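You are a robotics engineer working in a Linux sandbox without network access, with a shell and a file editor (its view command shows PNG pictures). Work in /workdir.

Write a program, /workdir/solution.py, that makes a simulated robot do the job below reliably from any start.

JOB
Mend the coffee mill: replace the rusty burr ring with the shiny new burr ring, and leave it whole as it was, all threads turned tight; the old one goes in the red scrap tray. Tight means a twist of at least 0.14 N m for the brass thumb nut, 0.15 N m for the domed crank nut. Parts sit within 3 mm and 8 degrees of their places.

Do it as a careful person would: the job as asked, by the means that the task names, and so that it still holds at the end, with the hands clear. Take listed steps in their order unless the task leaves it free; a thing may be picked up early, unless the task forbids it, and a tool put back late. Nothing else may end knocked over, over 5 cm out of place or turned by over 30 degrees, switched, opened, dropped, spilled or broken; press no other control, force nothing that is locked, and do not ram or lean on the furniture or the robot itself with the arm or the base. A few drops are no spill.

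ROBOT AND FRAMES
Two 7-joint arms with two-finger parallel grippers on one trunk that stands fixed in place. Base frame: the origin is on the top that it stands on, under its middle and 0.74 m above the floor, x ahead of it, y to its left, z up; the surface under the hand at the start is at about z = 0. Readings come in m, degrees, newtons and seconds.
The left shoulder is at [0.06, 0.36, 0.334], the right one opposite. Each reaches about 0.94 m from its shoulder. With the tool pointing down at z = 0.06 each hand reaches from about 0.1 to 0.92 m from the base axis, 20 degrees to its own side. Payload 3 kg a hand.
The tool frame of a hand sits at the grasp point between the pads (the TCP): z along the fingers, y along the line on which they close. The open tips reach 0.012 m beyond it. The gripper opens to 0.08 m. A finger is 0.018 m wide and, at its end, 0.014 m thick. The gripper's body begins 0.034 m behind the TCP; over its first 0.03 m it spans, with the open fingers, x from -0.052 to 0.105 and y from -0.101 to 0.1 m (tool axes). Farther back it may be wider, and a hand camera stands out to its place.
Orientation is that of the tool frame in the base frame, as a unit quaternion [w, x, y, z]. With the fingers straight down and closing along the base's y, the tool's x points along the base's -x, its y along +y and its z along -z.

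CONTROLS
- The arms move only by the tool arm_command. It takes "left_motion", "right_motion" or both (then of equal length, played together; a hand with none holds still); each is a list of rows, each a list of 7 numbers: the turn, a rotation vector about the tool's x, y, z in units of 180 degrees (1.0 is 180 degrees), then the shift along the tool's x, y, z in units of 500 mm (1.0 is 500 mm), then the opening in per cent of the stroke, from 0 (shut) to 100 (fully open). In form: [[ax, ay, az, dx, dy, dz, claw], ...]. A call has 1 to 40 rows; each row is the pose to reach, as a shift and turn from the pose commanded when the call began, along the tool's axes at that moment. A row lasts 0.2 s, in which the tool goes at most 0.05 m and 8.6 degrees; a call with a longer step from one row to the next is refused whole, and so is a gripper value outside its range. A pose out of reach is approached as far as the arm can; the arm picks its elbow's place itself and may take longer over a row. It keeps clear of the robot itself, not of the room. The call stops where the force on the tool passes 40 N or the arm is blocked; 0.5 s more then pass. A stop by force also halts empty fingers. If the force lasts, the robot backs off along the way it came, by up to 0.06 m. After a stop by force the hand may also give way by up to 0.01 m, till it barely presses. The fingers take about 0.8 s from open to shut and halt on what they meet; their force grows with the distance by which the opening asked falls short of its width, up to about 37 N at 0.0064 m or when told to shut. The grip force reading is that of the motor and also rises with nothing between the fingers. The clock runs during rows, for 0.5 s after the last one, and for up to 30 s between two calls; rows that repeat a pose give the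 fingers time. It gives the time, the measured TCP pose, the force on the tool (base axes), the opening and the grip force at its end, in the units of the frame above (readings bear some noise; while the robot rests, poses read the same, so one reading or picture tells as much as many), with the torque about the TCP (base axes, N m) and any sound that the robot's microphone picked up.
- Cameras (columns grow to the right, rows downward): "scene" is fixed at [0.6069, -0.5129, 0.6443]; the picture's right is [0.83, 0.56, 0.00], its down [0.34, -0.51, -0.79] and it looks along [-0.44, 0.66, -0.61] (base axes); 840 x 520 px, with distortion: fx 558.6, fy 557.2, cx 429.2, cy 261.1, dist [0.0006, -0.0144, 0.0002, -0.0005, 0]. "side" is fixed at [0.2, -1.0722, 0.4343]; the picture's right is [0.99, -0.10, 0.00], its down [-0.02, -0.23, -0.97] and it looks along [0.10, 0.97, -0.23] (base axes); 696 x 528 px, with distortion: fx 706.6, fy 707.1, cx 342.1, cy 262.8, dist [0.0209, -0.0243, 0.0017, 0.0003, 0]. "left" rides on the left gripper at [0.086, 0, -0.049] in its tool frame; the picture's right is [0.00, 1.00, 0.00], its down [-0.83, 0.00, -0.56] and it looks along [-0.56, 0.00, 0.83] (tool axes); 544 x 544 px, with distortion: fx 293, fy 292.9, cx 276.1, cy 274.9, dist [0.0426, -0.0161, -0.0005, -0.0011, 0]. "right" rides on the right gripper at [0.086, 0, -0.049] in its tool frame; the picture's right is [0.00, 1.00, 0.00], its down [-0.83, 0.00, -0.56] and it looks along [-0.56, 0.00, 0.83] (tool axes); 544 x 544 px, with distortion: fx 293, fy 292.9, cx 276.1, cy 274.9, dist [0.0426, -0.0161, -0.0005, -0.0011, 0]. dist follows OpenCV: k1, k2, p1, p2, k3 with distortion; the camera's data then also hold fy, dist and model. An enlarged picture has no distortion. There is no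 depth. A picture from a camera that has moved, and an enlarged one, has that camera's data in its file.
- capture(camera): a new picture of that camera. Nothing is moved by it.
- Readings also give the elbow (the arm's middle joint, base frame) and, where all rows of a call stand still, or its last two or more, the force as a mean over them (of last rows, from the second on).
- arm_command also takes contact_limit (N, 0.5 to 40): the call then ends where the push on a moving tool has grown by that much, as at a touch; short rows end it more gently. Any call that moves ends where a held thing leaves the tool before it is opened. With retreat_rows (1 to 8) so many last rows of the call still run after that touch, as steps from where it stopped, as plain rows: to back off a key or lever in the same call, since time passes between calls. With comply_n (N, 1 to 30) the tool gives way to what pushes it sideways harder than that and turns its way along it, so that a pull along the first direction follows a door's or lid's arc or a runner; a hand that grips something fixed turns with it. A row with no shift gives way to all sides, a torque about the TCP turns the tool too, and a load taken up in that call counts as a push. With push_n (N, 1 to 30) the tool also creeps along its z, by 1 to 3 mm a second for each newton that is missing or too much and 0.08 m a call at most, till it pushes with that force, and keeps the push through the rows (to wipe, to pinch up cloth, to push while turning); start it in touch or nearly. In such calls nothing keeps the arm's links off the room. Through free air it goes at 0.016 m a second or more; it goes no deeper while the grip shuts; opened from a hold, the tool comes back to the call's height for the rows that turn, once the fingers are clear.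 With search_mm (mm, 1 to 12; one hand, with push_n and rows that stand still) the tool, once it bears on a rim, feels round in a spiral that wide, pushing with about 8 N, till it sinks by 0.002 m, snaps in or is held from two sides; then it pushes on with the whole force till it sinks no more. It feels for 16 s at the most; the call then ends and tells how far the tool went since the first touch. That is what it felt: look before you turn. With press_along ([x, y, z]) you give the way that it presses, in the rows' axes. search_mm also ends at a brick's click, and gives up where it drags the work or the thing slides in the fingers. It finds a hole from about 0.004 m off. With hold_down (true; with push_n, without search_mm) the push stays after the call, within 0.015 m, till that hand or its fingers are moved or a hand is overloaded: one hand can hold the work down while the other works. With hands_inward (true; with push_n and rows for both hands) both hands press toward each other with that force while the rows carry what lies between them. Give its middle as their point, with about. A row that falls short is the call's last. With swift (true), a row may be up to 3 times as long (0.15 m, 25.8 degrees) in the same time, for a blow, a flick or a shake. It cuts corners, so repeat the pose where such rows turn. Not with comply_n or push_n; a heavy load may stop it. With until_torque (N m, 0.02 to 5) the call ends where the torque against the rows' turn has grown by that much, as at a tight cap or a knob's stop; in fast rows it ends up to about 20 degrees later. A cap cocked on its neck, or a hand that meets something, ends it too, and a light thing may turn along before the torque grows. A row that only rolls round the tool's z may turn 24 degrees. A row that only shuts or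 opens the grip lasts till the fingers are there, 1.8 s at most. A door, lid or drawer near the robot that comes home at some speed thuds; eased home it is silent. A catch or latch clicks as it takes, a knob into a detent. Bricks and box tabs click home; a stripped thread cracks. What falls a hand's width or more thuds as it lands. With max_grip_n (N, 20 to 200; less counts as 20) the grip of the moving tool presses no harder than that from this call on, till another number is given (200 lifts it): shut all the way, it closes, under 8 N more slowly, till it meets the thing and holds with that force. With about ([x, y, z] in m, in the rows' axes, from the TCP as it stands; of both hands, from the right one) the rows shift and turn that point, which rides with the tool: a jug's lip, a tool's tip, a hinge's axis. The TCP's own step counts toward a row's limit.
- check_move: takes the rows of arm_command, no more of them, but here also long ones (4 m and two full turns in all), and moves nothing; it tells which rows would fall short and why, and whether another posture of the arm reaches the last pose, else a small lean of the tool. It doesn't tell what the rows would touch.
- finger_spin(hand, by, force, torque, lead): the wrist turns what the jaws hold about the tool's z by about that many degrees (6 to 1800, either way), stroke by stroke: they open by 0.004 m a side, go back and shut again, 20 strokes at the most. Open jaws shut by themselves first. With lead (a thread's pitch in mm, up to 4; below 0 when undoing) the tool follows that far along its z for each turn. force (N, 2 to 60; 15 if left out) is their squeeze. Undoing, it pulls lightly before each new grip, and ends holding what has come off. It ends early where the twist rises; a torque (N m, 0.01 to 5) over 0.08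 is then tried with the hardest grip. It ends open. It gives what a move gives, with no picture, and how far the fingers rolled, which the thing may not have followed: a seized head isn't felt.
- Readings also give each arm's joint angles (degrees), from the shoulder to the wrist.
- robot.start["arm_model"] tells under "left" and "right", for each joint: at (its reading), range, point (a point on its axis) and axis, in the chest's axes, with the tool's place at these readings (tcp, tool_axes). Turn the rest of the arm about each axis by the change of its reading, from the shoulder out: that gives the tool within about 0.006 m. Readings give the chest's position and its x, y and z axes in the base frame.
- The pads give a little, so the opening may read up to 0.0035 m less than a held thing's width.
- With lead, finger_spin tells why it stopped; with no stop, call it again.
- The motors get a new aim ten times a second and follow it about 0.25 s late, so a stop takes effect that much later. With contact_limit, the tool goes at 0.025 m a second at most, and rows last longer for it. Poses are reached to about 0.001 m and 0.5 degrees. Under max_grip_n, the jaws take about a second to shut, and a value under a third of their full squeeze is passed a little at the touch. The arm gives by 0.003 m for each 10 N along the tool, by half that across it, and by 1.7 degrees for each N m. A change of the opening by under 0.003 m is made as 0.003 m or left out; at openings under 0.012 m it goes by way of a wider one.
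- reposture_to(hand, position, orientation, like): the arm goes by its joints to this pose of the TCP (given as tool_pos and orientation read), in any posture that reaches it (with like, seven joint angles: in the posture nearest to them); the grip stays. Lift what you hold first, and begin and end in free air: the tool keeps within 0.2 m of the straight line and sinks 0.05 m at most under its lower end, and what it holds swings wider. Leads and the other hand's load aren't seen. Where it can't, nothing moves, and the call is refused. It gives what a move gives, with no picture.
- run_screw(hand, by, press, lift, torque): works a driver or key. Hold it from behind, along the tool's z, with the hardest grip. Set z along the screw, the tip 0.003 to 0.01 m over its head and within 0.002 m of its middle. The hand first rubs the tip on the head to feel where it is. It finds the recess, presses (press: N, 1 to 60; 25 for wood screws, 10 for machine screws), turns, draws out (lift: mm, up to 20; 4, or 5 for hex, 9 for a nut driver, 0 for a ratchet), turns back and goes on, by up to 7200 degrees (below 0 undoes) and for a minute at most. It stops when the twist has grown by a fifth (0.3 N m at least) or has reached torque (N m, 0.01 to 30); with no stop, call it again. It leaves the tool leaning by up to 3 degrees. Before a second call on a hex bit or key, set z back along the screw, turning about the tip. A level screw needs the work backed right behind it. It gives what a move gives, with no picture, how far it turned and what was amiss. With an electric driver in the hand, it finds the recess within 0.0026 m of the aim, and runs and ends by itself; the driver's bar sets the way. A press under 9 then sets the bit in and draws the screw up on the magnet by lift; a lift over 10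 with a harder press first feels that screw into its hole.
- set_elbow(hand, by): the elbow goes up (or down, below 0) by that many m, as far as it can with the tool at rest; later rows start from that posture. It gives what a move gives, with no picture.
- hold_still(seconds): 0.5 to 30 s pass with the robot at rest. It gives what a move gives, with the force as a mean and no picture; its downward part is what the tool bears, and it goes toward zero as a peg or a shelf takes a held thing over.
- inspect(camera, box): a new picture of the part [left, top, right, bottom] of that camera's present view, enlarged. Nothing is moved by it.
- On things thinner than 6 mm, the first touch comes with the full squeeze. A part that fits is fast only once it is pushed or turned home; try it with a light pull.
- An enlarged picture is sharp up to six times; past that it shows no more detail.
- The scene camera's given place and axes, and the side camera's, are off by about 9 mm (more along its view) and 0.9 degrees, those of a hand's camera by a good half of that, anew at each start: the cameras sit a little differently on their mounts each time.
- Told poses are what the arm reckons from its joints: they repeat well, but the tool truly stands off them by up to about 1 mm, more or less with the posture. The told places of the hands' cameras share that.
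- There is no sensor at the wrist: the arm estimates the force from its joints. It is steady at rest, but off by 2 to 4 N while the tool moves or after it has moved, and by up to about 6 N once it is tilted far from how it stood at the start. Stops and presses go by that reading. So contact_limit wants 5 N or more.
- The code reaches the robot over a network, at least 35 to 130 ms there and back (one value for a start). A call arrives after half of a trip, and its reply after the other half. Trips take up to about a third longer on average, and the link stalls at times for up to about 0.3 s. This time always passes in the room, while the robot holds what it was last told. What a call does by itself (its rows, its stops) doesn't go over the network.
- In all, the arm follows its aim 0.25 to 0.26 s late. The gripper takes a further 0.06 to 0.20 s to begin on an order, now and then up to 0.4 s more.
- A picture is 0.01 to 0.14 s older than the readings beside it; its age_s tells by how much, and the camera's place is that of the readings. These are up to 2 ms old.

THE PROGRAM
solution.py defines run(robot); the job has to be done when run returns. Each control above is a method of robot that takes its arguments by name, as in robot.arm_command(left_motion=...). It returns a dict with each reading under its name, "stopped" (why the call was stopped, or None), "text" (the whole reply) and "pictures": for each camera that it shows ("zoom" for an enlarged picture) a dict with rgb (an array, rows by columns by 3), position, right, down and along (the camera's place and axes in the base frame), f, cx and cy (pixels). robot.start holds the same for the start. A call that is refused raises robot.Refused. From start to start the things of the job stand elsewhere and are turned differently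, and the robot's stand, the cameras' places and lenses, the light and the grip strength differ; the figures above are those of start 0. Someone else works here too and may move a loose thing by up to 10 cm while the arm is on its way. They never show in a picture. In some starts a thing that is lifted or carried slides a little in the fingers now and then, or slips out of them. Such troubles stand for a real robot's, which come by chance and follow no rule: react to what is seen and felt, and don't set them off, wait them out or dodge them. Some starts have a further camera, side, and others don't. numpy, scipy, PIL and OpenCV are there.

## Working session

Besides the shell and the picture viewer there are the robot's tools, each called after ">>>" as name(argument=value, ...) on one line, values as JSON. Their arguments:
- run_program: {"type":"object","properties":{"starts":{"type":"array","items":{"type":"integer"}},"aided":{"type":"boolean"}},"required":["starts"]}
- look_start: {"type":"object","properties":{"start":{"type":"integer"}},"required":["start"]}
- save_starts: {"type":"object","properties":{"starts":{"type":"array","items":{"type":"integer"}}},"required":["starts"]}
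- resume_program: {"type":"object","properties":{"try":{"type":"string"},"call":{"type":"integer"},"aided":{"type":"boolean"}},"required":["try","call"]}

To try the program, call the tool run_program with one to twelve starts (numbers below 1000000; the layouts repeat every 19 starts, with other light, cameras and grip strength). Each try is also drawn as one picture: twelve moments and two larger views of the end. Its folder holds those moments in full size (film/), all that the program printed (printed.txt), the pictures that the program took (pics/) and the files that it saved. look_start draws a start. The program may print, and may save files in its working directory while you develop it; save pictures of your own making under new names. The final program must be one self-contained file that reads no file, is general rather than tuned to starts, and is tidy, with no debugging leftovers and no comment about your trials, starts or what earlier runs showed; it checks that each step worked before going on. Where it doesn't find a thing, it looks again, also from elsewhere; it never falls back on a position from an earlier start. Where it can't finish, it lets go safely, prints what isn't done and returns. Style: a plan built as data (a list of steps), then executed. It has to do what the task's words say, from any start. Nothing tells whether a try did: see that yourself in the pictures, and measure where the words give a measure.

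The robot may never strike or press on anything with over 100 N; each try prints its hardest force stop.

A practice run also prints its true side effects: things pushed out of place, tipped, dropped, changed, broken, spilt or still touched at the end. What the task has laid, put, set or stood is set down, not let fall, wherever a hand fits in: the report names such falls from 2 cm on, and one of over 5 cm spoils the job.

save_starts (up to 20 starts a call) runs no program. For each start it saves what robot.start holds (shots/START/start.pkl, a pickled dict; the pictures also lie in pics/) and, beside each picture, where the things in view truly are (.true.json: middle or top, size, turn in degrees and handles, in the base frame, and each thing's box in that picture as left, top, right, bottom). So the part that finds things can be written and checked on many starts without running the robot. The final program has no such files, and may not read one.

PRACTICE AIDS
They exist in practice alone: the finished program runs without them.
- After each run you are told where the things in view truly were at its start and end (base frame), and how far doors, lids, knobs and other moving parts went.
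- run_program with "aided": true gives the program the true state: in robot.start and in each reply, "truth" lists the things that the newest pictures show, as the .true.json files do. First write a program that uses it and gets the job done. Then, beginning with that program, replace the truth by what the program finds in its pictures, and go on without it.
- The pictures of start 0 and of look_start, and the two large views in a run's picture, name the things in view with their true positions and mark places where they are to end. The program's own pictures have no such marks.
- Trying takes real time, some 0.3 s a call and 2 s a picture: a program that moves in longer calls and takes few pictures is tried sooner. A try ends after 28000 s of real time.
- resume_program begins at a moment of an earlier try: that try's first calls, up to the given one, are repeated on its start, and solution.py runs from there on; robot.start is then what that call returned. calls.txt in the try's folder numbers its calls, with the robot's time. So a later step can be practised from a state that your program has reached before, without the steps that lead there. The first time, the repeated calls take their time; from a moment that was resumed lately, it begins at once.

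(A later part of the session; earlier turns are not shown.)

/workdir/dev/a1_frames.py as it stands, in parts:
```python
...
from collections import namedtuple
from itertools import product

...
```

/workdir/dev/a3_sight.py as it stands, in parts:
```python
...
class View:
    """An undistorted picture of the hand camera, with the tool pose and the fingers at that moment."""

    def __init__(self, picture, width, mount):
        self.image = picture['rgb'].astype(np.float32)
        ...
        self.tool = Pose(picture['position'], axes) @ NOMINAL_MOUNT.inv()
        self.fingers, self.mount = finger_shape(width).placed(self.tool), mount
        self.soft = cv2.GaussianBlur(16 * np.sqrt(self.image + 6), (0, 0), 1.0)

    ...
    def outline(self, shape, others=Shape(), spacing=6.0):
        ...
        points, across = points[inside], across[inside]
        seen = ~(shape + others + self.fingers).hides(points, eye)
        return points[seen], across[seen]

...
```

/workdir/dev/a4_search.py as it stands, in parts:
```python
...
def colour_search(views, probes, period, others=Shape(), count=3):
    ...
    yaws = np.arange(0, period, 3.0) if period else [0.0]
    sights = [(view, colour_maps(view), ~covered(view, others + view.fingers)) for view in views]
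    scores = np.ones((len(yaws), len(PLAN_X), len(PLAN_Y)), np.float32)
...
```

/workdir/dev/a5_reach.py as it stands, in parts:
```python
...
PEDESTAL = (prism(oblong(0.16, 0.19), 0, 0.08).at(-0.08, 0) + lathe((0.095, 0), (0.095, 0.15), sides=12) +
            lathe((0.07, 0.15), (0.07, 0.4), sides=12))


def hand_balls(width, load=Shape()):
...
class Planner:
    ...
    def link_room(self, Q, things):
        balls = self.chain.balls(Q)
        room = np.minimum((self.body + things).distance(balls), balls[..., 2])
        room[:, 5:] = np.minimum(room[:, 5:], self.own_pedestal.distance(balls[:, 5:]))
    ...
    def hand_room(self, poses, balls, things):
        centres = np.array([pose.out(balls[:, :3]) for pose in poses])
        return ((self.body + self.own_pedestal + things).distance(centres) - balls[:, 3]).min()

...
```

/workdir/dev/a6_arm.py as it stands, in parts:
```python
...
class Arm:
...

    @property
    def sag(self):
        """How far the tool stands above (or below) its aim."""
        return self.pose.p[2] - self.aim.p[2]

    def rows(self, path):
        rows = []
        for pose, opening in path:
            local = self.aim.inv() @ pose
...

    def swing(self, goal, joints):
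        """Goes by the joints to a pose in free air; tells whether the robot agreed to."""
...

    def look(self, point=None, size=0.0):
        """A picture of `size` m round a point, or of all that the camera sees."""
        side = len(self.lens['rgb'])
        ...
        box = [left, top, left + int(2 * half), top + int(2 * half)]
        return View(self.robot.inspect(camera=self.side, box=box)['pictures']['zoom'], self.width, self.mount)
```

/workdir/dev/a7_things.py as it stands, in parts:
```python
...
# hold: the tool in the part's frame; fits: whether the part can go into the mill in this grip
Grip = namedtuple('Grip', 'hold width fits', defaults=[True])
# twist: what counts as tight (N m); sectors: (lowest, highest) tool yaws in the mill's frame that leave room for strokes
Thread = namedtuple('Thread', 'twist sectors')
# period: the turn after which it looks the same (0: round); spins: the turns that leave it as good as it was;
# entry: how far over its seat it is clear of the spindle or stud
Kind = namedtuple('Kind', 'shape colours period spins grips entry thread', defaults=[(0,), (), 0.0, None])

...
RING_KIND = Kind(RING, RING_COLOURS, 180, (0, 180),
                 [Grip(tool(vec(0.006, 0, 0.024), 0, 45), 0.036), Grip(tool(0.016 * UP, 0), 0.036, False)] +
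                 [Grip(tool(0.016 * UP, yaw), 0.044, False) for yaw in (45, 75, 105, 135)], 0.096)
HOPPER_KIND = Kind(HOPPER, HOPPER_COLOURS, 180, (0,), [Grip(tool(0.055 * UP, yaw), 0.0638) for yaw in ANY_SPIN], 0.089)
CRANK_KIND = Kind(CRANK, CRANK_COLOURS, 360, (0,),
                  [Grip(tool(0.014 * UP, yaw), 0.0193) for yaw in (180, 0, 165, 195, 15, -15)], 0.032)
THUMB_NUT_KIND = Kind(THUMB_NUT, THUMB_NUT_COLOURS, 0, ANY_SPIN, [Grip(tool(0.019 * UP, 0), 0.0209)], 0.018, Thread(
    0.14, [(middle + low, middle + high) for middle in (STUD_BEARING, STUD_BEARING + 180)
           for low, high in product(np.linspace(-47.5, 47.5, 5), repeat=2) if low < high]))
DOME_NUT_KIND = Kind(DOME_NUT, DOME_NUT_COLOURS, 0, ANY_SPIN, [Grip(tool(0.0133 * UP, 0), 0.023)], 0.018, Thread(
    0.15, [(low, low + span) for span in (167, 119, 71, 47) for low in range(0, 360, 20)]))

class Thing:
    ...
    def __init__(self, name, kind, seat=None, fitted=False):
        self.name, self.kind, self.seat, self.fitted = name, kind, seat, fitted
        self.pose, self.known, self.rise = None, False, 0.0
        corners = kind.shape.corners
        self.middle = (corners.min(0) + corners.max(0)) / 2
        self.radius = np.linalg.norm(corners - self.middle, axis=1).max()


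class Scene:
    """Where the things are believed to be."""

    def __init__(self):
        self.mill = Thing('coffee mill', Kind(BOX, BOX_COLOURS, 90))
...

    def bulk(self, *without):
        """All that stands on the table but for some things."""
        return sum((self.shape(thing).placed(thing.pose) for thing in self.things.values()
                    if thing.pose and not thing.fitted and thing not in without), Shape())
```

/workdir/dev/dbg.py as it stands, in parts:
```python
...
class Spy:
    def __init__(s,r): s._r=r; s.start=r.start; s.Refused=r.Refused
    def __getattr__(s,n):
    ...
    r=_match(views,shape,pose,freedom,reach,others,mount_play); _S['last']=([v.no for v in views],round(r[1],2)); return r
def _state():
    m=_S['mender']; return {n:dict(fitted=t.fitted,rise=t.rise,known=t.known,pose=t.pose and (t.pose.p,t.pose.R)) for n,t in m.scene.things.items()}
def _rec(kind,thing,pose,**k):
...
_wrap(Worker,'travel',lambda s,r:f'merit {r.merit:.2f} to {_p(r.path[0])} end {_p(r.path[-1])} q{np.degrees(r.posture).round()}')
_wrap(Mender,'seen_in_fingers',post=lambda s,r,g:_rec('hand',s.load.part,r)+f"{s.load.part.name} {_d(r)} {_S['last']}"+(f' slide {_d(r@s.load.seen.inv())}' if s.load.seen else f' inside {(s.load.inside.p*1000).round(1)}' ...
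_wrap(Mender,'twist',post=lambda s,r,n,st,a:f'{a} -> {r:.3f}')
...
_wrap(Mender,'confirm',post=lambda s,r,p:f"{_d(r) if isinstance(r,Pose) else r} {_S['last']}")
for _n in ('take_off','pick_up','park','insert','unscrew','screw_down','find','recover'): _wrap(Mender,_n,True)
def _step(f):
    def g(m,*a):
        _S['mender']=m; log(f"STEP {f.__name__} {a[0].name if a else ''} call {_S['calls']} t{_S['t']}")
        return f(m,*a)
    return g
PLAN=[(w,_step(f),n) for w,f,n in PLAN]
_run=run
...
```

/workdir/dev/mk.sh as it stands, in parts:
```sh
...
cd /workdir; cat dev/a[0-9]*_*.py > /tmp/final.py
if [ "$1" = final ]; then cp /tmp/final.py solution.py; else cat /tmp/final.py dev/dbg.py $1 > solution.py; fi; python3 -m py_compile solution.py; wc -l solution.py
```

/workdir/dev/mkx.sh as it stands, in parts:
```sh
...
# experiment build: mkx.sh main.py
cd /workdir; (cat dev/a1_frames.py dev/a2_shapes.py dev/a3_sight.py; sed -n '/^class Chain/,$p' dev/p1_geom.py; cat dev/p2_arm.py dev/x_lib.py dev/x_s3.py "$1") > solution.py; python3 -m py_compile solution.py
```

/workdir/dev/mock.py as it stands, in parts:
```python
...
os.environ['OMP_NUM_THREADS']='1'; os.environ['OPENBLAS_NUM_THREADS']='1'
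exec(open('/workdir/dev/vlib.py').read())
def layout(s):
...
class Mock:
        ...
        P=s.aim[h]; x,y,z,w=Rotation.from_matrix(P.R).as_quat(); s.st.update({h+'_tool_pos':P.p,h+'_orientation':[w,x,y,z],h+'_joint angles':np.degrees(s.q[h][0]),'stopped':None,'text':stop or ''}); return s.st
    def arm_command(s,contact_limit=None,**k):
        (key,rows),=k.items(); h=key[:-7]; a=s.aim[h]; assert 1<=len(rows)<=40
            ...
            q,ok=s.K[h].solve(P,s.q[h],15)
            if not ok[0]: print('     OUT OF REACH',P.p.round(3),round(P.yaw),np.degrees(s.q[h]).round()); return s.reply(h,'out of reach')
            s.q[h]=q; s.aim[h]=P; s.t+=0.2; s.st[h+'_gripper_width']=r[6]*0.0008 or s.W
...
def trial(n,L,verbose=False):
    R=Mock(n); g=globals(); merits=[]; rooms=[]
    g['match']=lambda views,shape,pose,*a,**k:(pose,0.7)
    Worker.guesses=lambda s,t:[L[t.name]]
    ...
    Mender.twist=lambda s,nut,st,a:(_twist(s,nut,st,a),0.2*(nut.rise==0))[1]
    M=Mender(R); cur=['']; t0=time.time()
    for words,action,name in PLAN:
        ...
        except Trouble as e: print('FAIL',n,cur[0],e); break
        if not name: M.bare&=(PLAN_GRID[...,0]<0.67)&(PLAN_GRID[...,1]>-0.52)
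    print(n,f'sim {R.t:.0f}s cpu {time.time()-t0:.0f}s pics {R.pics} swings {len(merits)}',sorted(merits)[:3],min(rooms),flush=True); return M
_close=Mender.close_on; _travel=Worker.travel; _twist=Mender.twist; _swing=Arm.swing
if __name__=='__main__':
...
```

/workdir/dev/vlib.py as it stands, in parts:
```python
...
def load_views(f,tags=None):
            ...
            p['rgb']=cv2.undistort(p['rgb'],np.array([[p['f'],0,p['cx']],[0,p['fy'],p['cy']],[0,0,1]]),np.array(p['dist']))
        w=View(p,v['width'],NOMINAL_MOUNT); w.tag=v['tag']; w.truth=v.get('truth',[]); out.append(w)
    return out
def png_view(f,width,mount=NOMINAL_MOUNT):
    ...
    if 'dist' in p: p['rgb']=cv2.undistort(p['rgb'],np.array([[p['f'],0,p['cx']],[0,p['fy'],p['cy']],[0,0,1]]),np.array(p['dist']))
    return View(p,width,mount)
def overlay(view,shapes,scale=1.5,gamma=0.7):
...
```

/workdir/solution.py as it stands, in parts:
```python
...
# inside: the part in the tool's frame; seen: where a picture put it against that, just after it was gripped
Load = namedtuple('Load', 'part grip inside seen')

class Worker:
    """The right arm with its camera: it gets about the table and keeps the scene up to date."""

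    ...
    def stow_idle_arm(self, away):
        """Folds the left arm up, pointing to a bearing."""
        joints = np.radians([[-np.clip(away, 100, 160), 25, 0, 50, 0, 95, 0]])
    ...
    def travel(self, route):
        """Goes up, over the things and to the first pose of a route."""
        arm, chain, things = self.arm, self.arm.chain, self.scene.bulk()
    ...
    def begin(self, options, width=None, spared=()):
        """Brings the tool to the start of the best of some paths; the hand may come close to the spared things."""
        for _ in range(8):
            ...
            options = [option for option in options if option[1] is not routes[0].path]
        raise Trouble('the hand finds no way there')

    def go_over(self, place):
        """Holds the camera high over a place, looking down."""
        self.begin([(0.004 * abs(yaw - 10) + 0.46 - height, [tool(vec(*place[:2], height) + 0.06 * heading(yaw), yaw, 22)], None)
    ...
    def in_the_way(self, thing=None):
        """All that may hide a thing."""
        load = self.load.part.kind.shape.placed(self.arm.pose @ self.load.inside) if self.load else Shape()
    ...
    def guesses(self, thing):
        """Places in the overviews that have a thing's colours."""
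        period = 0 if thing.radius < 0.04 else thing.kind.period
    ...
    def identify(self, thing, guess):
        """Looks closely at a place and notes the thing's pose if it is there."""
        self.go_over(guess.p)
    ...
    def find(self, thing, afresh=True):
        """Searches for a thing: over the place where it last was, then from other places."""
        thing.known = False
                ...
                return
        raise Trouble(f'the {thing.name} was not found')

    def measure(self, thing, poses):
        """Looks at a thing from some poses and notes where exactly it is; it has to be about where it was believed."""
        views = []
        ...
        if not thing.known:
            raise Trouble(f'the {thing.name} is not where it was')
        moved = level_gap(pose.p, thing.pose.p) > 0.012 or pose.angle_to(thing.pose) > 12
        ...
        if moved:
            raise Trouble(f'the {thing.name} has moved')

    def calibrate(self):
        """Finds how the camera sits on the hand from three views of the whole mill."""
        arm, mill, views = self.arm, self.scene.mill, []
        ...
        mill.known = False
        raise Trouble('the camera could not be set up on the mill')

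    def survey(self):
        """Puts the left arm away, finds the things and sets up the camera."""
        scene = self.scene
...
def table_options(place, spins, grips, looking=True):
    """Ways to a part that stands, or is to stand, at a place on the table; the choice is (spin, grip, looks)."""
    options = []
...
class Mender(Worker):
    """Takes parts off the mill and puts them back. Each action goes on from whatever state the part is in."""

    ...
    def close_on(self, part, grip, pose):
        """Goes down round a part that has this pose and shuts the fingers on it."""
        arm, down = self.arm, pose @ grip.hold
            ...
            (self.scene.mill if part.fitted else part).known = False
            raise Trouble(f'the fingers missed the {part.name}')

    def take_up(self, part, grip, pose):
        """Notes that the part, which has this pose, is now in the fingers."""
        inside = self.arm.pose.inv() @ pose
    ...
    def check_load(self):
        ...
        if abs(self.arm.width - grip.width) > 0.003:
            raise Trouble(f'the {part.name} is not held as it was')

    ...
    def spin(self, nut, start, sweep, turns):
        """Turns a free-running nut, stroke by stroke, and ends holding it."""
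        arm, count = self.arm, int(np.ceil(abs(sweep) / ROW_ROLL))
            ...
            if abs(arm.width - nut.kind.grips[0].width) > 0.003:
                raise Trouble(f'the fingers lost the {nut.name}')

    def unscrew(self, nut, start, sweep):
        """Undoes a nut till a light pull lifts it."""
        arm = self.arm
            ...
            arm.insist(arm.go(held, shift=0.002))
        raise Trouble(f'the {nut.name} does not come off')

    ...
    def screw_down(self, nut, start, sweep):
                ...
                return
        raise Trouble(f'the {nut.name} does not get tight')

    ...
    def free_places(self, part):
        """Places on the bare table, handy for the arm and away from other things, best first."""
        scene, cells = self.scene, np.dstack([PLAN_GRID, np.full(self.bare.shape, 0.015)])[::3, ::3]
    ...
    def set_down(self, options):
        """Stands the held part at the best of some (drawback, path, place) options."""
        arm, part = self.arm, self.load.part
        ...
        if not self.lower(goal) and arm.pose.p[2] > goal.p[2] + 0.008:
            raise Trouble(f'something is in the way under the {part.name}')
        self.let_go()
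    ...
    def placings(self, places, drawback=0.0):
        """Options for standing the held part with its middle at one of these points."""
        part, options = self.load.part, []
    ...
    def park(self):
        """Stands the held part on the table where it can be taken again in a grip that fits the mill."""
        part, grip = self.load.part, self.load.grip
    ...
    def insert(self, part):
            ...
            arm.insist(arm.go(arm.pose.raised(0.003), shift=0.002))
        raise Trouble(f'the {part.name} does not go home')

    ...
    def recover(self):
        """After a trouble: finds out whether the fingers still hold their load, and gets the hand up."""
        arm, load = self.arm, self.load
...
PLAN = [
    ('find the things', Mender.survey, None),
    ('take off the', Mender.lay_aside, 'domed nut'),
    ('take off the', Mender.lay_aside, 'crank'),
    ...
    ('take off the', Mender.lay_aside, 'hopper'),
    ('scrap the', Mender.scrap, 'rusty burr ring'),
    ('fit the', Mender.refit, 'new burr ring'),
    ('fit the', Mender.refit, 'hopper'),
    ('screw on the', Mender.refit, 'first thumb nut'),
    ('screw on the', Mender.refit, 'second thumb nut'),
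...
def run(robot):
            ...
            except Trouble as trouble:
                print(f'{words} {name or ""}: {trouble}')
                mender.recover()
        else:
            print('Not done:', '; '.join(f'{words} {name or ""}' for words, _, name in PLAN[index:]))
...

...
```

```bash
cd /workdir; cp -r dev /tmp/dev_old; python3 - <<'EOF'
import re
def sub(f,a,b):
    s=open(f).read(); assert s.count(a)==1,(f,a,s.count(a)); open(f,'w').write(s.replace(a,b))
# sight
f='dev/a3_sight.py'
sub(f,'''    """An undistorted picture of the hand camera, with the tool pose and the fingers at that moment."""

    def __init__(self, picture, width, mount):''','''    """An undistorted picture of the hand camera, with the tool pose, the fingers and their load at that moment."""

    def __init__(self, picture, hand, mount):''')
sub(f,"self.fingers, self.mount = finger_shape(width).placed(self.tool), mount","self.hand, self.mount = hand.placed(self.tool), mount")
sub(f,"others + self.fingers)","others + self.hand)")
sub('dev/a4_search.py',"others + view.fingers","others + view.hand")
# reach
f='dev/a5_reach.py'
sub(f,'''            lathe((0.07, 0.15), (0.07, 0.4), sides=12))
''','''            lathe((0.07, 0.15), (0.07, 0.4), sides=12))
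BACK_WALL = prism(oblong(0.4, 2.0), 0, 1.2).at(0.89, 0)
''')
sub(f,"room = np.minimum((self.body + things).distance(balls), balls[..., 2])","room = np.minimum((self.body + BACK_WALL + things).distance(balls), balls[..., 2])")
sub(f,"return ((self.body + self.own_pedestal + things).distance(centres) - balls[:, 3]).min()","return ((self.body + self.own_pedestal + BACK_WALL + things).distance(centres) - balls[:, 3]).min()")
# arm
f='dev/a6_arm.py'
sub(f,'''    def swing(self, goal, joints):''','''    def feel_in(self):
        """Presses the held thing down and feels round in a spiral till it sinks."""
        self.play([(self.aim, 0)] * 3, push_n=8, search_mm=3, press_along=(-self.aim.R[2]).tolist())
        self.aim = self.pose

    def swing(self, goal, joints):''')
sub(f,'''    def look(self, point=None, size=0.0):
        """A picture of `size` m round a point, or of all that the camera sees."""''','''    def look(self, point=None, size=0.0, load=Shape()):
        """A picture of `size` m round a point, or of all that the camera sees; the load may hide some of it."""''')
sub(f,'''        return View(self.robot.inspect(camera=self.side, box=box)['pictures']['zoom'], self.width, self.mount)''','''        picture = self.robot.inspect(camera=self.side, box=box)['pictures']['zoom']
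        return View(picture, finger_shape(self.width) + load, self.mount)''')
# things
f='dev/a7_things.py'
sub(f,'''Grip = namedtuple('Grip', 'hold width fits', defaults=[True])
# twist: what counts as tight (N m); sectors: (lowest, highest) tool yaws in the mill's frame that leave room for strokes
Thread = namedtuple('Thread', 'twist sectors')''','''Grip = namedtuple('Grip', 'hold width drawback fits', defaults=[0.0, True])
# twist: what counts as tight (N m); floor: the rise under which the hand does not follow the nut down;
# sectors: (lowest, highest) tool yaws in the mill's frame that leave room for strokes
Thread = namedtuple('Thread', 'twist floor sectors')''')
sub(f,'''                 [Grip(tool(vec(0.006, 0, 0.024), 0, 45), 0.036), Grip(tool(0.016 * UP, 0), 0.036, False)] +
                 [Grip(tool(0.016 * UP, yaw), 0.044, False) for yaw in (45, 75, 105, 135)], 0.096)''','''                 [Grip(tool(vec(0.006, 0, 0.024), 0, 45), 0.036)] +
                 [Grip(tool(0.017 * UP, yaw, tilt), 0.044 if yaw else 0.036, 0.8 + 0.003 * abs(tilt), False)
                  for yaw in (0, 45, 75, 105, 135) for tilt in (0, 20, 35, -15)], 0.096)''')
sub(f,'''[Grip(tool(0.014 * UP, yaw), 0.0193) for yaw in (180, 0, 165, 195, 15, -15)], 0.032)''','''[Grip(tool(0.014 * UP, yaw), 0.0193, 0.001 * abs(yaw)) for yaw in (0, 15, -15, 180, 165, -165)], 0.032)''')
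sub(f,'''[Grip(tool(0.019 * UP, 0), 0.0209)], 0.018, Thread(
    0.14, [(middle + low, middle + high) for middle in (STUD_BEARING, STUD_BEARING + 180)
           for low,''','''[Grip(tool(0.0135 * UP, 0), 0.0209)], 0.018, Thread(
    0.14, 0.0055, [(middle + low, middle + high) for middle in (STUD_BEARING, STUD_BEARING + 180)
                   for low,''')
sub(f,"    0.15, [(low","    0.15, 0.0, [(low")
sub(f,'''        self.radius = np.linalg.norm(corners - self.middle, axis=1).max()
''','''        self.radius = np.linalg.norm(corners - self.middle, axis=1).max()

    @property
    def lift(self):
        """How far over its seated place the fingers take it on the mill."""
        return max(self.rise, self.kind.thread.floor) if self.kind.thread else self.rise
''')
sub(f,'''    def bulk(self, *without):
        """All that stands on the table but for some things."""
        return sum((self.shape(thing).placed(thing.pose) for thing in self.things.values()
                    if thing.pose and not thing.fitted and thing not in without), Shape())''','''    @property
    def loose(self):
        """The things that stand on the table."""
        return [thing for thing in self.things.values() if thing.pose and not thing.fitted]

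    def bulk(self, *without):
        """The shape of all that stands on the table but for some things."""
        return sum((self.shape(thing).placed(thing.pose) for thing in self.loose if thing not in without), Shape())''')
s=open('dev/vlib.py').read()
s=s.replace("View(p,v['width'],NOMINAL_MOUNT)","View(p,finger_shape(v['width']),NOMINAL_MOUNT)").replace("return View(p,width,mount)","return View(p,finger_shape(width),mount)")
open('dev/vlib.py','w').write(s)
EOF
cat > /tmp/t1.py <<'EOF'
exec(open('/workdir/dev/vlib.py').read())
import sys
# in-hand evaluation on batch 030
def fit(view,part,guess,freedom,bulk,sinks=(0,)):
    pivot=standing(view.tool.p,bearing(view.tool.R[:,1])-90); held=pivot.inv()@view.tool@guess
    pose,s=max((match([view],part.kind.shape.placed(held),pivot.raised(-d),freedom,0.003,bulk) for d in sinks),key=lambda f:f[1])
    return view.tool.inv()@pose@held,s,pivot.inv()@pose
NM={'domed nut':'dome','crank':'crank','first thumb nut':'thumb','second thumb nut':'thumb','hopper':'hopper','rusty burr ring':'rusty','new burr ring':'new'}
for run in sys.argv[1:]:
    D,view=load_run(run); prev=None
    for m in D['matches']:
        if m['kind']!='hand': continue
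        S=scene_of(m); part=S.things[m['name']]; v=view(m['views'][0]); inside=Pose(*m['load'][1:])
        c,yaw,tilt=min(v.truth[NM[part.name]],key=lambda x:np.linalg.norm(np.array(x[0])-v.tool.p)); tz=(c[2]-v.tool.p[2])*1000
        key=(part.name,tuple(inside.p))
        if key!=prev:
            seen,s,d=fit(v,part,inside,np.array([0.001,0.0005,0.001,0.01,0.15,0.03]),S.bulk()); prev=key; z0,t0=tz,tilt; acc=0; at=0
            print(run[-6:],part.name,'ref',(d.p*1000).round(1),np.degrees(rotvec(d.R)).round(1),round(s,2),'tilt',tilt,end=' | ')
        else:
            seen,s,d=fit(v,part,seen,np.array([0,0.0005,0.004,0.01,0.15,0.03]),S.bulk(),(0,0.003,0.006)); acc+=d.p[2]*1000; at+=np.degrees(rotvec(d.R))[1]
            print(f'dz {acc:.1f} ({tz-z0:.1f}) tilt {at:.1f} ({tilt-t0}) s{s:.2f}')
EOF
python3 /tmp/t1.py runs/030_start0 runs/030_start9 runs/030_start1
```

```text
start0 domed nut ref [ 1.  -0.2  1.3] [-0.1 -0.3  0.1] 0.85 tilt 1 | dz -0.0 (0.8) tilt -0.2 (-1) s0.82
start0 crank ref [-0.7 -0.   1.6] [ 0.  -3.1 -0.2] 0.8 tilt 4 | dz 0.4 (-1.6) tilt -3.8 (4) s0.88
start0 first thumb nut ref [ 0.6 -0.3  1.5] [-0.   1.1 -0.1] 0.83 tilt 0 | dz -0.0 (-0.4) tilt 0.1 (0) s0.89
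start0 second thumb nut ref [ 0.6 -0.2  0.8] [-0.  -1.3 -0. ] 0.73 tilt 0 | dz -2.1 (-2.5) tilt 2.1 (0) s0.84
start0 hopper ref [ 0.2 -0.3 -0.8] [ 0.  -0.4 -0.8] 0.57 tilt 0 | dz -0.1 (0.3) tilt 0.4 (0) s0.55
start0 rusty burr ring ref [ 1.7 -0.3 -0. ] [-0.  -0.3 -0. ] 0.73 tilt 0 | dz -2.1 (-1.7) tilt 0.3 (2) s0.62
start0 new burr ring ref [ 0.2 -0.3  0.7] [ 0.2  1.1 -0.2] 0.67 tilt 0 | dz 0.0 (0.3) tilt 0.1 (0) s0.66
start0 new burr ring ref [ 0.7 -0.3 -0.2] [0.1 0.2 0.1] 0.75 tilt 0 | dz -0.3 (-0.4) tilt 0.1 (0) s0.72
start0 hopper ref [ 0.2 -0.3 -0.8] [ 0.1 -0.4  0.6] 0.58 tilt 0 | dz 0.0 (-0.0) tilt -0.1 (0) s0.60
start0 first thumb nut ref [-0.3 -0.2  1.1] [-0.1  1.2 -0. ] 0.83 tilt 0 | dz 0.0 (0.1) tilt -0.1 (0) s0.88
start0 second thumb nut ref [-0.3 -0.2  0.8] [-0.  -1.  -0.2] 0.77 tilt 0 | dz -1.6 (-2.0) tilt 2.0 (0) s0.89
dz -3.4 (-3.4) tilt 1.8 (0) s0.86
dz -3.2 (-3.7) tilt 1.8 (0) s0.88
dz -3.0 (-4.0) tilt 1.7 (1) s0.84
start9 domed nut ref [ 0.7  0.  -0.1] [-0.2  0.   0.1] 0.84 tilt 0 | dz -0.0 (-0.9) tilt 0.4 (0) s0.73
start9 crank ref [-0.2  0.   1.4] [-0.1 -3.7 -0. ] 0.68 tilt 5 | dz 0.3 (0.8) tilt -0.3 (0) s0.84
start9 first thumb nut ref [0.5 0.  0.7] [-0.   1.   0.1] 0.91 tilt 0 | dz 0.1 (0.4) tilt 0.0 (0) s0.88
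start9 second thumb nut ref [1.9 0.  1.7] [-0.   0.8  0.1] 0.9 tilt 0 | dz 0.0 (-0.8) tilt 0.0 (0) s0.93
start9 hopper ref [-0.2  0.  -1. ] [-0.1  0.  -0.6] 0.52 tilt 0 | dz 0.1 (0.1) tilt -0.3 (0) s0.62
start9 rusty burr ring ref [ 1.   0.  -0.9] [-0.   1.9 -0.1] 0.71 tilt 0 | dz 0.4 (-0.2) tilt -2.6 (0) s0.67
start9 new burr ring ref [0.5 0.1 0.2] [-0.3  1.2  0.2] 0.64 tilt 0 | dz -0.2 (-0.2) tilt -0.5 (0) s0.55
start9 new burr ring ref [ 0.4 -0.  -0.3] [ 0.  -0.8 -0.1] 0.66 tilt 0 | dz -1.4 (-0.0) tilt -0.4 (0) s0.73
start9 hopper ref [ 1.1 -0.  -1. ] [-0.   1.4  0.5] 0.48 tilt 0 | dz 0.0 (0.0) tilt -0.0 (0) s0.52
start9 first thumb nut ref [-0.8  0.   0.5] [ 0.1 -1.4  0. ] 0.73 tilt 0 | dz -1.8 (-2.4) tilt 1.7 (1) s0.89
dz -1.5 (-1.4) tilt 2.5 (0) s0.87
dz -1.0 (-2.2) tilt 3.0 (1) s0.89
dz -0.9 (-1.8) tilt 2.7 (0) s0.89
start9 second thumb nut ref [-0.4 -0.1  0.6] [ 0.3 -0.5  0.1] 0.74 tilt 0 | dz -2.4 (-2.2) tilt 1.5 (0) s0.85
dz -0.6 (-1.0) tilt 0.6 (2) s0.83
start9 crank ref [-0.9 -0.1  0.5] [-0.1 -0.6  0.3] 0.78 tilt 0 | start1 domed nut ref [0.5 0.1 0.5] [ 0.1  0.6 -0.2] 0.8 tilt 1 | dz -0.0 (0.0) tilt 0.0 (-1) s0.70
start1 crank ref [-0.9  0.3  1.4] [ 0.  -3.2 -0.3] 0.78 tilt 5 | dz 0.2 (0.1) tilt -0.2 (0) s0.78
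start1 first thumb nut ref [0.4 0.1 0.8] [-0.   0.1  0. ] 0.83 tilt 1 | dz 0.0 (0.6) tilt 0.2 (0) s0.83
start1 second thumb nut ref [0.5 0.  0.8] [ 0.  -2.   0.2] 0.79 tilt 1 | dz 0.4 (0.8) tilt 2.4 (0) s0.87
start1 hopper ref [ 0.6 -0.  -1.3] [ 0.  -0.1 -1. ] 0.56 tilt 0 | dz -0.0 (-0.1) tilt 0.1 (0) s0.60
start1 rusty burr ring ref [ 1.3  0.1 -1.2] [-0.  2. -0.] 0.68 tilt 0 | dz 0.6 (0.2) tilt -2.0 (0) s0.66
start1 new burr ring ref [ 1.1  0.  -0.5] [-0.1 -0.7 -0.4] 0.68 tilt 0 | dz -0.1 (-0.7) tilt -0.0 (0) s0.63
start1 new burr ring ref [ 0.7  0.1 -0.6] [-0.   0.1  0.3] 0.7 tilt 0 | dz -1.8 (0.2) tilt -0.3 (0) s0.70
start1 hopper ref [-0.1  0.  -0.7] [-0.1 -0.4  0.6] 0.57 tilt 0 | dz -0.1 (0.9) tilt 0.1 (0) s0.61
start1 first thumb nut ref [-0.4  0.1  0.4] [-0.1 -0.9  0.1] 0.83 tilt 0 | dz 0.4 (0.2) tilt 2.0 (0) s0.84
start1 second thumb nut ref [-0.5  0.   0.4] [-0.1 -1.   0. ] 0.81 tilt 0 | dz 0.4 (0.4) tilt 2.0 (0) s0.86
start1 crank ref [-0.9 -0.1  0.8] [-0.2 -0.3 -0.9] 0.59 tilt 0 | dz 0.1 (-0.5) tilt 1.0 (0) s0.80
dz 0.2 (-4.5) tilt -5.1 (7) s0.76
start1 domed nut ref [ 0.3  0.1 -0.1] [-0.2  0.4 -0.1] 0.75 tilt 0 | dz -0.3 (0.0) tilt -0.2 (0) s0.79
```

```bash
cd /workdir; cat > dev/a8_worker.py <<'EOF'


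# ---------------------------------------------------------------- moving about and looking

TRAVEL_HEIGHT, OVERVIEW_HEIGHT, HOVER = 0.26, 0.46, 0.06
OVERVIEW_PLACES = [vec(0.27, -0.15), vec(0.27, 0.19), vec(0.42, 0.0), vec(0.2, 0.03), vec(0.4, 0.36), vec(0.42, -0.36)]
GOOD_COLOUR, GOOD_MATCH = 0.7, 0.33
ROUND_ON_TABLE = ON_TABLE * [1, 1, 1, 1, 1, 0]

# inside: the part in the tool's frame; seen: the same as the last picture showed it
Load = namedtuple('Load', 'part grip inside seen')


class Worker:
    """The right arm with its camera: it gets about the table and keeps the scene up to date."""

    def __init__(self, robot):
        self.arm, self.idle = Arm(robot, 'right'), Arm(robot, 'left')
        self.scene, self.planner = Scene(), Planner(self.arm.chain)
        self.load, self.overviews, self.bare = None, [], np.zeros(PLAN_GRID.shape[:2], bool)

    @property
    def load_shape(self):
        return self.load.part.kind.shape.placed(self.load.inside) if self.load else Shape()

    def balls(self, width=None):
        return hand_balls(self.arm.width if width is None else width, self.load_shape)

    def stow_idle_arm(self, away):
        """Folds the left arm up, pointing to a bearing."""
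        joints = np.radians([[-np.clip(away, 100, 160), 25, 0, 50, 0, 95, 0]])
        p, R, _, _ = self.idle.chain.forward(joints)
        self.idle.swing(Pose(p[0], R[0]), joints[0])
        self.planner.mind(self.idle.chain, self.idle.joints)

    def rise(self, height=TRAVEL_HEIGHT):
        if self.arm.aim.p[2] < height - 0.002:
            self.arm.insist(self.arm.go(self.arm.aim.at_height(height)) or self.arm.stopped == 'out of reach')

    def ease_wrist(self):
        """Rolls the hand away from the ends of its range."""
        arm = self.arm
        excess = np.degrees(arm.joints[6] - arm.chain.limits[6].mean())
        arm.go(arm.aim @ Pose(0 * UP, turn('z', np.clip(excess, -30, 30))))

    def travel(self, route):
        """Goes up, over the things and to the first pose of a route."""
        arm, chain, things = self.arm, self.arm.chain, self.scene.bulk()
        self.rise()
        detours = []
        for aside, height in product((0, 0.08), TRAVEL_HEIGHT + np.array([0, 0.06, 0.12, 0.18])):
            over = route.path[0].at_height(max(height, route.path[0].p[2])).shifted(aside * heading(-50))
            start, up = chain.solve(arm.aim.at_height(max(height, arm.aim.p[2])), arm.joints[None])
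            goal, reached = chain.solve(over, route.posture[None])
            if up[0] and reached[0]:
                room = self.planner.swing_room(start[0], goal[0], self.balls(), things)
                detours.append((-min(room, 0.03), len(detours), height, over, goal[0]))
        for _, _, height, over, posture in sorted(detours):
            self.rise(height)
            if arm.swing(over, posture):
                arm.insist(not arm.stopped)
                return arm.go(route.path[0]) or arm.insist(arm.stopped == 'out of reach')
        self.rise(min(arm.aim.p[2] + 0.04, OVERVIEW_HEIGHT))
        self.ease_wrist()
        return False

    def begin(self, options, width=None, spared=()):
        """Brings the tool to the start of the best of some paths; the hand may come close to the spared things."""
        for _ in range(8):
            routes = self.planner.routes(options, self.balls(width), self.scene.bulk(), self.scene.bulk(*spared))
            if not routes:
                break
            if self.travel(routes[0]) and self.arm.reaches(routes[0].path):
                return routes[0]
            options = [option for option in options if option[1] is not routes[0].path]
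        raise Trouble('the hand finds no way there')

    def go_over(self, place):
        """Holds the camera high over a place, looking down."""
        self.begin([(0.004 * abs(yaw - 10) + 0.46 - height + 2 * short,
                     [tool(vec(*place[:2], height) + (0.06 - short) * heading(yaw), yaw, 22 - 140 * short)], None)
                    for yaw in range(-80, 131, 30) for height in (OVERVIEW_HEIGHT, 0.38) for short in (0, 0.15)])
        self.arm.insist(self.arm.go(self.arm.aim, None if self.load else FULL_OPENING))

    def in_the_way(self, thing=None):
        """All that may hide a thing."""
        return self.scene.bulk(thing) + self.planner.body + self.planner.own_pedestal

    def look_at(self, thing, pose=None):
        return self.arm.look((pose or self.scene.pose(thing)).out(thing.middle), 1.7 * thing.radius + 0.03, self.load_shape)

    def best_match(self, thing, views, guesses, reach):
        shape, others = self.scene.shape(thing), self.in_the_way(thing)
        freedom = ON_TABLE if thing.kind.period else ROUND_ON_TABLE
        pose, _ = max((match(views, shape, guess, freedom, reach, others) for guess in guesses), key=lambda found: found[1])
        return match(views, shape, pose, freedom, 0.002, others)

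    def guesses(self, thing):
        """Places in the overviews that have a thing's colours."""
        period = 0 if thing.radius < 0.04 else thing.kind.period
        found = colour_search(self.overviews, thing.kind.colours, period, self.in_the_way(thing))
        return [guess for score, guess in found if score > GOOD_COLOUR]

    def identify(self, thing, guess):
        """Looks closely at a place and notes the thing's pose if it is there."""
        self.go_over(guess.p)
        period = thing.kind.period or 360
        spins = range(0, period, 20) if thing.kind.period and thing.radius < 0.04 else range(0, 360, period)
        if thing.met and thing.radius > 0.04:
            spins = [thing.pose.yaw - guess.yaw + wrap(guess.yaw - thing.pose.yaw, period)]
        pose, support = self.best_match(thing, [self.look_at(thing, guess)], [guess.spun(spin) for spin in spins], 0.007)
        if support > GOOD_MATCH:
            thing.pose, thing.known, thing.met = pose, True, True
        return thing.known

    def find(self, thing, afresh=True):
        """Searches for a thing: over the place where it last was, then from other places."""
        thing.known = False
        if afresh:
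            self.overviews = []
        if thing.met and self.identify(thing, thing.pose):
            return
        for place in [None] * (not afresh) + ([thing.pose.p] if thing.pose else []) + OVERVIEW_PLACES:
            if place is not None:
                self.go_over(place)
                self.overviews.append(self.arm.look(load=self.load_shape))
            if any(self.identify(thing, guess) for guess in self.guesses(thing)):
                return
        raise Trouble(f'the {thing.name} was not found')

    def views_from(self, poses, thing):
        views = []
        for pose in poses:
            self.arm.insist(self.arm.go(pose, rest=1))
            views.append(self.look_at(thing))
        return views

    def measure(self, thing, poses):
        """Looks at a thing from some poses and notes where exactly it is; it has to be about where it was believed."""
        views = self.views_from(poses, thing)
        pose, support = self.best_match(thing, views, [thing.pose], 0.005)
        if support < GOOD_MATCH + 0.2:
            shifted = [thing.pose.shifted(0.007 * heading(way)).spun(spin) for way in range(0, 360, 90) for spin in (-6, 6)]
            pose, support = self.best_match(thing, views, [pose] + shifted, 0.007)
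        thing.known = support > GOOD_MATCH
        if not thing.known:
            raise Trouble(f'the {thing.name} is not where it was')
        moved = level_gap(pose.p, thing.pose.p) > 0.008 or pose.angle_to(thing.pose) > 12
        thing.pose = pose
        if moved:
            raise Trouble(f'the {thing.name} has moved')

    def calibrate(self):
        """Finds how the camera sits on the hand from three views of the whole mill."""
        arm, mill, views = self.arm, self.scene.mill, []
        facing = bearing(mill.pose.p - arm.chain.shoulder)
        route = self.begin([(0.002 * abs(first + 30) + 0.01 * (70 - step) + 2 * (height - 0.24),
                             [tool(mill.pose.p + height * UP, facing + first + i * step) for i in range(3)], None)
                            for first in range(-90, 61, 30) for step in (70, 50) for height in (0.24, 0.29)])
        for pose in route.path:
            arm.insist(arm.go(pose, rest=1))
            views.append(arm.look(mill.pose.p + 0.12 * UP, 0.23))
        for shift in [0 * UP] + [reach * heading(way) for reach in (0.008, 0.016) for way in range(0, 360, 60)]:
            fits = []
            for spin in range(0, 360, 90):
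                pose = mill.pose.shifted(shift).spun(spin)
                for view in views:
                    view.mount = NOMINAL_MOUNT
                for reach in (0.024, 0.012, 0.004):
                    pose, support = match(views, self.scene.shape(mill), pose, ON_TABLE, reach, mount_play=MOUNT_PLAY)
                fits.append((support, pose, views[0].mount))
            support, pose, mount = max(fits, key=lambda fit: fit[0])
            if support > 0.55:
                mill.pose, arm.mount = pose, mount
                return
        raise Trouble('the camera could not be set up on the mill')

    def survey(self):
        """Puts the left arm away, finds the things and sets up the camera."""
        scene = self.scene
        if not self.overviews:
            self.idle.go(self.idle.aim.raised(0.06))
            self.rise(0.44)
            self.stow_idle_arm(140)
        self.overviews, scene.mill.met = [], False
        for place in OVERVIEW_PLACES:
            self.go_over(place)
            self.overviews.append(self.arm.look())
            for thing in (scene.mill, scene.leaflet):
                thing.pose = (self.guesses(thing) or [None])[0]
            if len(self.overviews) > 1 and scene.mill.pose and scene.leaflet.pose:
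                break
        self.find(scene.mill, afresh=False)
        self.stow_idle_arm(bearing(scene.mill.pose.p - self.idle.chain.shoulder) + 180)
        self.calibrate()
        for view in self.overviews:
            view.mount = self.arm.mount
            bare = (colour_maps(view)['bare'] > 0.5) & ~covered(view, view.hand)
            pixels = view.pixels(np.dstack([PLAN_GRID, np.zeros(self.bare.shape)])).astype(np.float32)
            self.bare |= cv2.remap(bare.astype(np.uint8), pixels, None, cv2.INTER_NEAREST) > 0
        scene.leaflet.pose = (self.guesses(scene.leaflet) or [scene.leaflet.pose])[0]
        self.find(scene.tray, afresh=False)
        self.find(scene.things['new burr ring'], afresh=False)
EOF
cat > dev/a9_mender.py <<'EOF'


# ---------------------------------------------------------------- handling the parts

SIDE_LOOKS = ((0, 60), (0.02, -60), (0.3, 0))
STROKE_GAP, APPROACH_GAP = 0.009, 0.018
# For a part in the fingers: how far a picture may shift and tip it, and how much of that is taken for noise
JUST_GRIPPED = np.array([[0.002, 0.0005, 0.001, 0.01, 0.15, 0.03], [0.0015, 1, 0.002, 1, 0.025, 1]])
CARRIED = np.array([[0, 0.0005, 0.004, 0.01, 0.15, 0.03], [0, 1, 0, 1, 0.04, 1]])
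ON_SEAT = np.array([0.001, 0.001, 0.004, 0.05, 0.05, 0.2])

# How the hand meets a seat: the part's pose there, its grip, the poses to look from and the sweep of a stroke
Visit = namedtuple('Visit', 'seat grip looks sweep')


def upright(pose):
    return pose.tilt > 170


def table_options(place, spins, grips):
    """Ways to a part that stands, or is to stand, at a place on the table; the choice is (spin, grip, looks)."""
    options = []
    for spin, grip in product(spins, grips):
        down = place.spun(spin) @ grip.hold
        top, hover = down.at_height(TRAVEL_HEIGHT), down.raised(HOVER)
        for drawback, side in SIDE_LOOKS if upright(down) else [(0.1, 0)]:
            looks = [hover.spun(side)] * bool(side) + [hover]
            options.append((drawback + grip.drawback, [top.spun(side), *looks, down, top], (spin, grip, looks)))
    return options


class Mender(Worker):
    """Takes parts off the mill and puts them back. Each action goes on from whatever state the part is in."""

    def mill_options(self, part, grips, undoing):
        """Ways to a part's seat; the choice is a visit with the seat in the mill's frame."""
        mill, thread, options = self.scene.mill.pose, part.kind.thread, []
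        turns = [(spin, 0) for spin in part.kind.spins]
        if thread:
            turns = [(low, high - low) if undoing else (high, low - high) for low, high in thread.sectors]
        widest = max(abs(sweep) for _, sweep in turns) or 1
        for (spin, sweep), grip in product(turns, grips):
            down = mill @ part.seat.spun(spin).raised(thread.floor if thread else 0) @ grip.hold
            top = down.at_height(TRAVEL_HEIGHT)
            over = top.shifted(-mill.R @ part.seat.p * [1, 1, 0])
            for drawback, side in SIDE_LOOKS if upright(down) else [(0, 0)]:
                looks = [over.spun(side)] * bool(side) + [over]
                options.append((drawback + grip.drawback + 0.9 * bool(sweep) * (1 - abs(sweep) / widest),
                                [*looks, top, down, down.spun(sweep), top.spun(sweep)],
                                Visit(part.seat.spun(spin), grip, looks, sweep)))
        return options

    def visit(self, part, grips, undoing):
        """Goes over the mill on the way to a part's seat, and measures where that is."""
        mill = self.scene.mill
        if not mill.known:
            self.find(mill)
        visit = self.begin(self.mill_options(part, grips, undoing), grips[0].width, [mill]).choice
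        self.measure(mill, visit.looks)
        return visit._replace(seat=mill.pose @ visit.seat)

    # ---- the fingers

    def close_on(self, part, grip, pose):
        """Goes down round a part that has this pose and shuts the fingers on it."""
        arm, down = self.arm, pose @ grip.hold
        opening = grip.width + (STROKE_GAP if part.fitted and part.kind.thread else APPROACH_GAP)
        arm.insist(arm.go(down.at_height(max(arm.aim.p[2], down.p[2])), opening))
        arm.insist(arm.go(down.raised(min(HOVER, arm.aim.p[2] - down.p[2]))))
        arm.insist(arm.go(down, shift=0.005, rest=1, contact_limit=12))
        arm.insist(arm.grip(0))
        if abs(arm.width - grip.width) > 0.003:
            raise Trouble(f'the fingers missed the {part.name}')

    def take_up(self, part, grip, pose):
        """Notes that the part, which has this pose, is now in the fingers."""
        inside = Pose((self.arm.pose.inv() @ pose).p * [1, 0, 1], grip.hold.inv().R)
        inside.p[1] = grip.hold.inv().p[1]
        part.fitted, part.rise, self.load = False, 0.0, Load(part, grip, inside, inside)
        part.pose = None
        self.check_load(JUST_GRIPPED)

    def check_load(self, play=CARRIED):
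        """Looks at the held part, and allows for how it has slid or tipped in the fingers."""
        arm, (part, grip, inside, seen), (freedom, noise) = self.arm, self.load, play
        if abs(arm.width - grip.width) > 0.003:
            raise Trouble(f'the {part.name} is not held as it was')
        view = arm.look((arm.pose @ inside).out(part.middle), 1.7 * part.radius + 0.03)
        pivot = standing(view.tool.p, bearing(view.tool.R[:, 1]) - 90)
        level = pivot.inv() @ view.tool
        shape, things = part.kind.shape.placed(level @ seen), self.scene.bulk()
        found, support = max((match([view], shape, pivot.raised(-sunk), freedom, 0.003, things) for sunk in (0, 0.003, 0.006)),
                             key=lambda fit: fit[1])
        change = pivot.inv() @ found
        if support > GOOD_MATCH:
            twist = np.r_[change.p, rotvec(change.R)]
            sure = Pose(0 * UP).nudged(twist - np.clip(twist, -noise, noise))
            self.load = Load(part, grip, level.inv() @ sure @ level @ inside, level.inv() @ change @ level @ seen)

    def shortfall(self, pose):
        """How far above a pose the held part stands."""
        return (self.arm.pose @ self.load.inside).p[2] - pose.p[2]

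    def lower(self, pose):
        """Lowers the held part slowly to a pose, or till it bears on something."""
        arm, goal = self.arm, (pose @ self.load.inside.inv()).raised(-0.001)
        for limit in (9, 12):
            arm.go(goal, shift=0.0018, rest=1, contact_limit=limit)
            self.insist_on_load()
            if not arm.stopped or self.shortfall(pose) < 0.0015 or arm.force[2] > 7:
                break

    def insist_on_load(self):
        if abs(self.arm.width - self.load.grip.width) > 0.003:
            raise Trouble(f'the {self.load.part.name} has left the fingers')

    def let_go(self, gap=0.014):
        part, grip, inside, _ = self.load
        pose, self.load = self.arm.pose @ inside, None
        part.pose, part.known, part.met = standing(pose.p, pose.yaw), True, True
        self.arm.grip(grip.width + gap)

    # ---- threads

    def stroke(self, nut, now, start, steps):
        """Rows that open the fingers, go back to start, shut, and turn the nut by these steps."""
        gap, begin = nut.kind.grips[0].width + STROKE_GAP, start.raised(nut.lift)
        nut.rise = float(np.clip(nut.rise + PITCH * sum(steps) / 360, 0, THREAD_LENGTH))
        return ([(pose, gap) for pose in [now] + between(now, begin, ROW_SHIFT, ROW_ROLL)] +
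                [(begin.spun(angle), 0) for angle in np.cumsum([0] + steps)])

    def spin(self, nut, start, sweep, turns):
        """Turns a free-running nut, stroke by stroke, and ends holding it."""
        arm, count = self.arm, int(np.ceil(abs(sweep) / ROW_ROLL))
        strokes, per_call = int(np.ceil(360 * turns / abs(sweep))), MAX_ROWS // (2 * count + 3)
        for first in range(0, strokes, per_call):
            rows = []
            for _ in range(min(per_call, strokes - first)):
                rows += self.stroke(nut, rows[-1][0] if rows else arm.aim, start, [sweep / count] * count + [0])
            arm.insist(arm.play(rows))
            if abs(arm.width - nut.kind.grips[0].width) > 0.003:
                raise Trouble(f'the fingers lost the {nut.name}')

    def unscrew(self, nut, start, sweep):
        """Undoes a nut till a light pull lifts it."""
        arm = self.arm
        for turns in [(THREAD_LENGTH - nut.rise) / PITCH + 0.6] + [0.7] * 4:
            self.spin(nut, start, sweep, turns)
            held = arm.aim
            arm.insist(arm.go(held.raised(0.004), shift=0.001, rest=2))
            if arm.sag > -0.002 and arm.force[2] > -7:
                return arm.insist(arm.go(held, rest=1))
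            arm.insist(arm.go(held, shift=0.002))
        raise Trouble(f'the {nut.name} does not come off')

    def twist(self, nut, start, angle):
        """Tightens by one slow stroke, and gives the twist (N m) that lets off as the fingers open."""
        arm = self.arm
        arm.insist(arm.play(self.stroke(nut, arm.aim, start, [-4.0] * int(angle / 4))))
        torque = arm.torque[2]
        arm.insist(arm.grip(nut.kind.grips[0].width + STROKE_GAP))
        return torque - arm.torque[2]

    def screw_down(self, nut, start, sweep):
        """Runs a nut down its thread and tightens it till, at their full squeeze, the fingers slip on it."""
        self.spin(nut, start, sweep, max(nut.rise / PITCH - 0.1, 0))
        twists = []
        while len(twists) < 24:
            twists.append(self.twist(nut, start, min(abs(sweep), 44)))
            if len(twists) > 4 and np.mean(twists[-4:]) > TWIST_LEFT * nut.kind.thread.twist:
                return
        raise Trouble(f'the {nut.name} does not get tight')

    # ---- taking and placing

    def take_off(self, part):
        arm = self.arm
        seat, grip, _, sweep = self.visit(part, [grip for grip in part.kind.grips if grip.fits], True)
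        self.close_on(part, grip, seat.raised(part.lift))
        if part.kind.thread:
            self.unscrew(part, seat @ grip.hold, sweep)
        self.take_up(part, grip, seat.spun(sweep).raised(part.rise))
        arm.insist(arm.go(arm.aim.raised(0.016), shift=0.002, contact_limit=14))
        arm.insist(arm.go(arm.aim.at_height((seat @ grip.hold).p[2] + part.kind.entry + 0.01), shift=0.008))

    def usable_grips(self, part):
        """The grips in which a part can be brought to its seat, each with its drawback there."""
        scene, grips = self.scene, []
        for grip in [grip for grip in part.kind.grips if grip.fits]:
            routes = self.planner.routes(self.mill_options(part, [grip], False), hand_balls(grip.width),
                                         scene.bulk(part), scene.bulk(part, scene.mill))
            grips += [grip._replace(drawback=min(2 - route.merit, 0.7)) for route in routes[:1]]
        return grips

    def pick_up(self, part, grips):
        if not part.known:
            self.find(part)
        if not grips:
            raise Trouble(f'there is no grip for the {part.name}')
        spin, grip, looks = self.begin(table_options(part.pose, part.kind.spins, grips), grips[0].width + APPROACH_GAP, [part]).choice
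        self.arm.insist(self.arm.grip(grip.width + APPROACH_GAP))
        self.measure(part, looks)
        self.close_on(part, grip, part.pose.spun(spin))
        self.take_up(part, grip, part.pose.spun(spin))
        self.arm.insist(self.arm.go(self.arm.aim.raised(0.03), shift=0.01))

    def free_places(self, part):
        """Places on the bare table, handy for the arm and away from other things, best first."""
        scene, cells = self.scene, np.dstack([PLAN_GRID, np.full(self.bare.shape, 0.015)])[::3, ::3]
        room = cv2.distanceTransform(self.bare.astype(np.uint8), cv2.DIST_L2, 5)[::3, ::3] * CELL
        room = np.minimum(room, (self.planner.body + self.planner.own_pedestal + BACK_WALL).distance(cells) - 0.08)
        for thing in scene.loose:
            margin = 0.05 if thing in (scene.mill, scene.leaflet) or thing.kind is RING_KIND else 0.01
            room = np.minimum(room, thing.kind.shape.placed(thing.pose).distance(cells) - margin)
        hopper = scene.things['hopper']
        for kept in self.free_places(hopper)[:1] if hopper.fitted and part is not hopper else []:
            room = np.minimum(room, np.linalg.norm(cells - kept, axis=2) - hopper.radius - 0.01)
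        reach = np.linalg.norm((cells - self.arm.chain.shoulder)[..., :2], axis=2)
        merit = (np.minimum(room - part.radius, 0.035) - 0.25 * np.maximum(np.abs(reach - 0.53) - 0.11, 0) -
                 0.06 * np.linalg.norm(cells - TABLE_MIDDLE, axis=2) - (room < part.radius - 0.02))
        places = []
        while len(places) < 8 and merit.max() > -0.5:
            places.append(cells[np.unravel_index(merit.argmax(), merit.shape)] * [1, 1, 0])
            merit[np.linalg.norm(cells - places[-1], axis=2) < 0.05] = -1
        return places

    def set_down(self, options):
        """Stands the held part at the best of some (drawback, path, place) options."""
        arm, part = self.arm, self.load.part
        place = self.begin(options, self.load.grip.width + 0.014).choice
        self.check_load()
        goal = place @ self.load.inside.inv()
        arm.insist(arm.go(goal.at_height(arm.aim.p[2])))
        arm.insist(arm.go(goal.raised(HOVER)))
        arm.insist(arm.go(goal.raised(0.012), shift=0.005, contact_limit=10))
        self.lower(place)
        if self.shortfall(place) > 0.008:
            raise Trouble(f'something is in the way under the {part.name}')
        self.let_go()
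        part.pose = part.pose.at_height(place.p[2])
        self.measure(part, [arm.aim.raised(HOVER)])

    def placings(self, places):
        """Options for standing the held part with its middle at one of these points."""
        part, options = self.load.part, []
        for (rank, point), yaw in product(enumerate(places), range(0, 360, 30)):
            place = standing(point - turn('z', yaw) @ part.middle * [1, 1, 0], yaw)
            down = place @ self.load.inside.inv()
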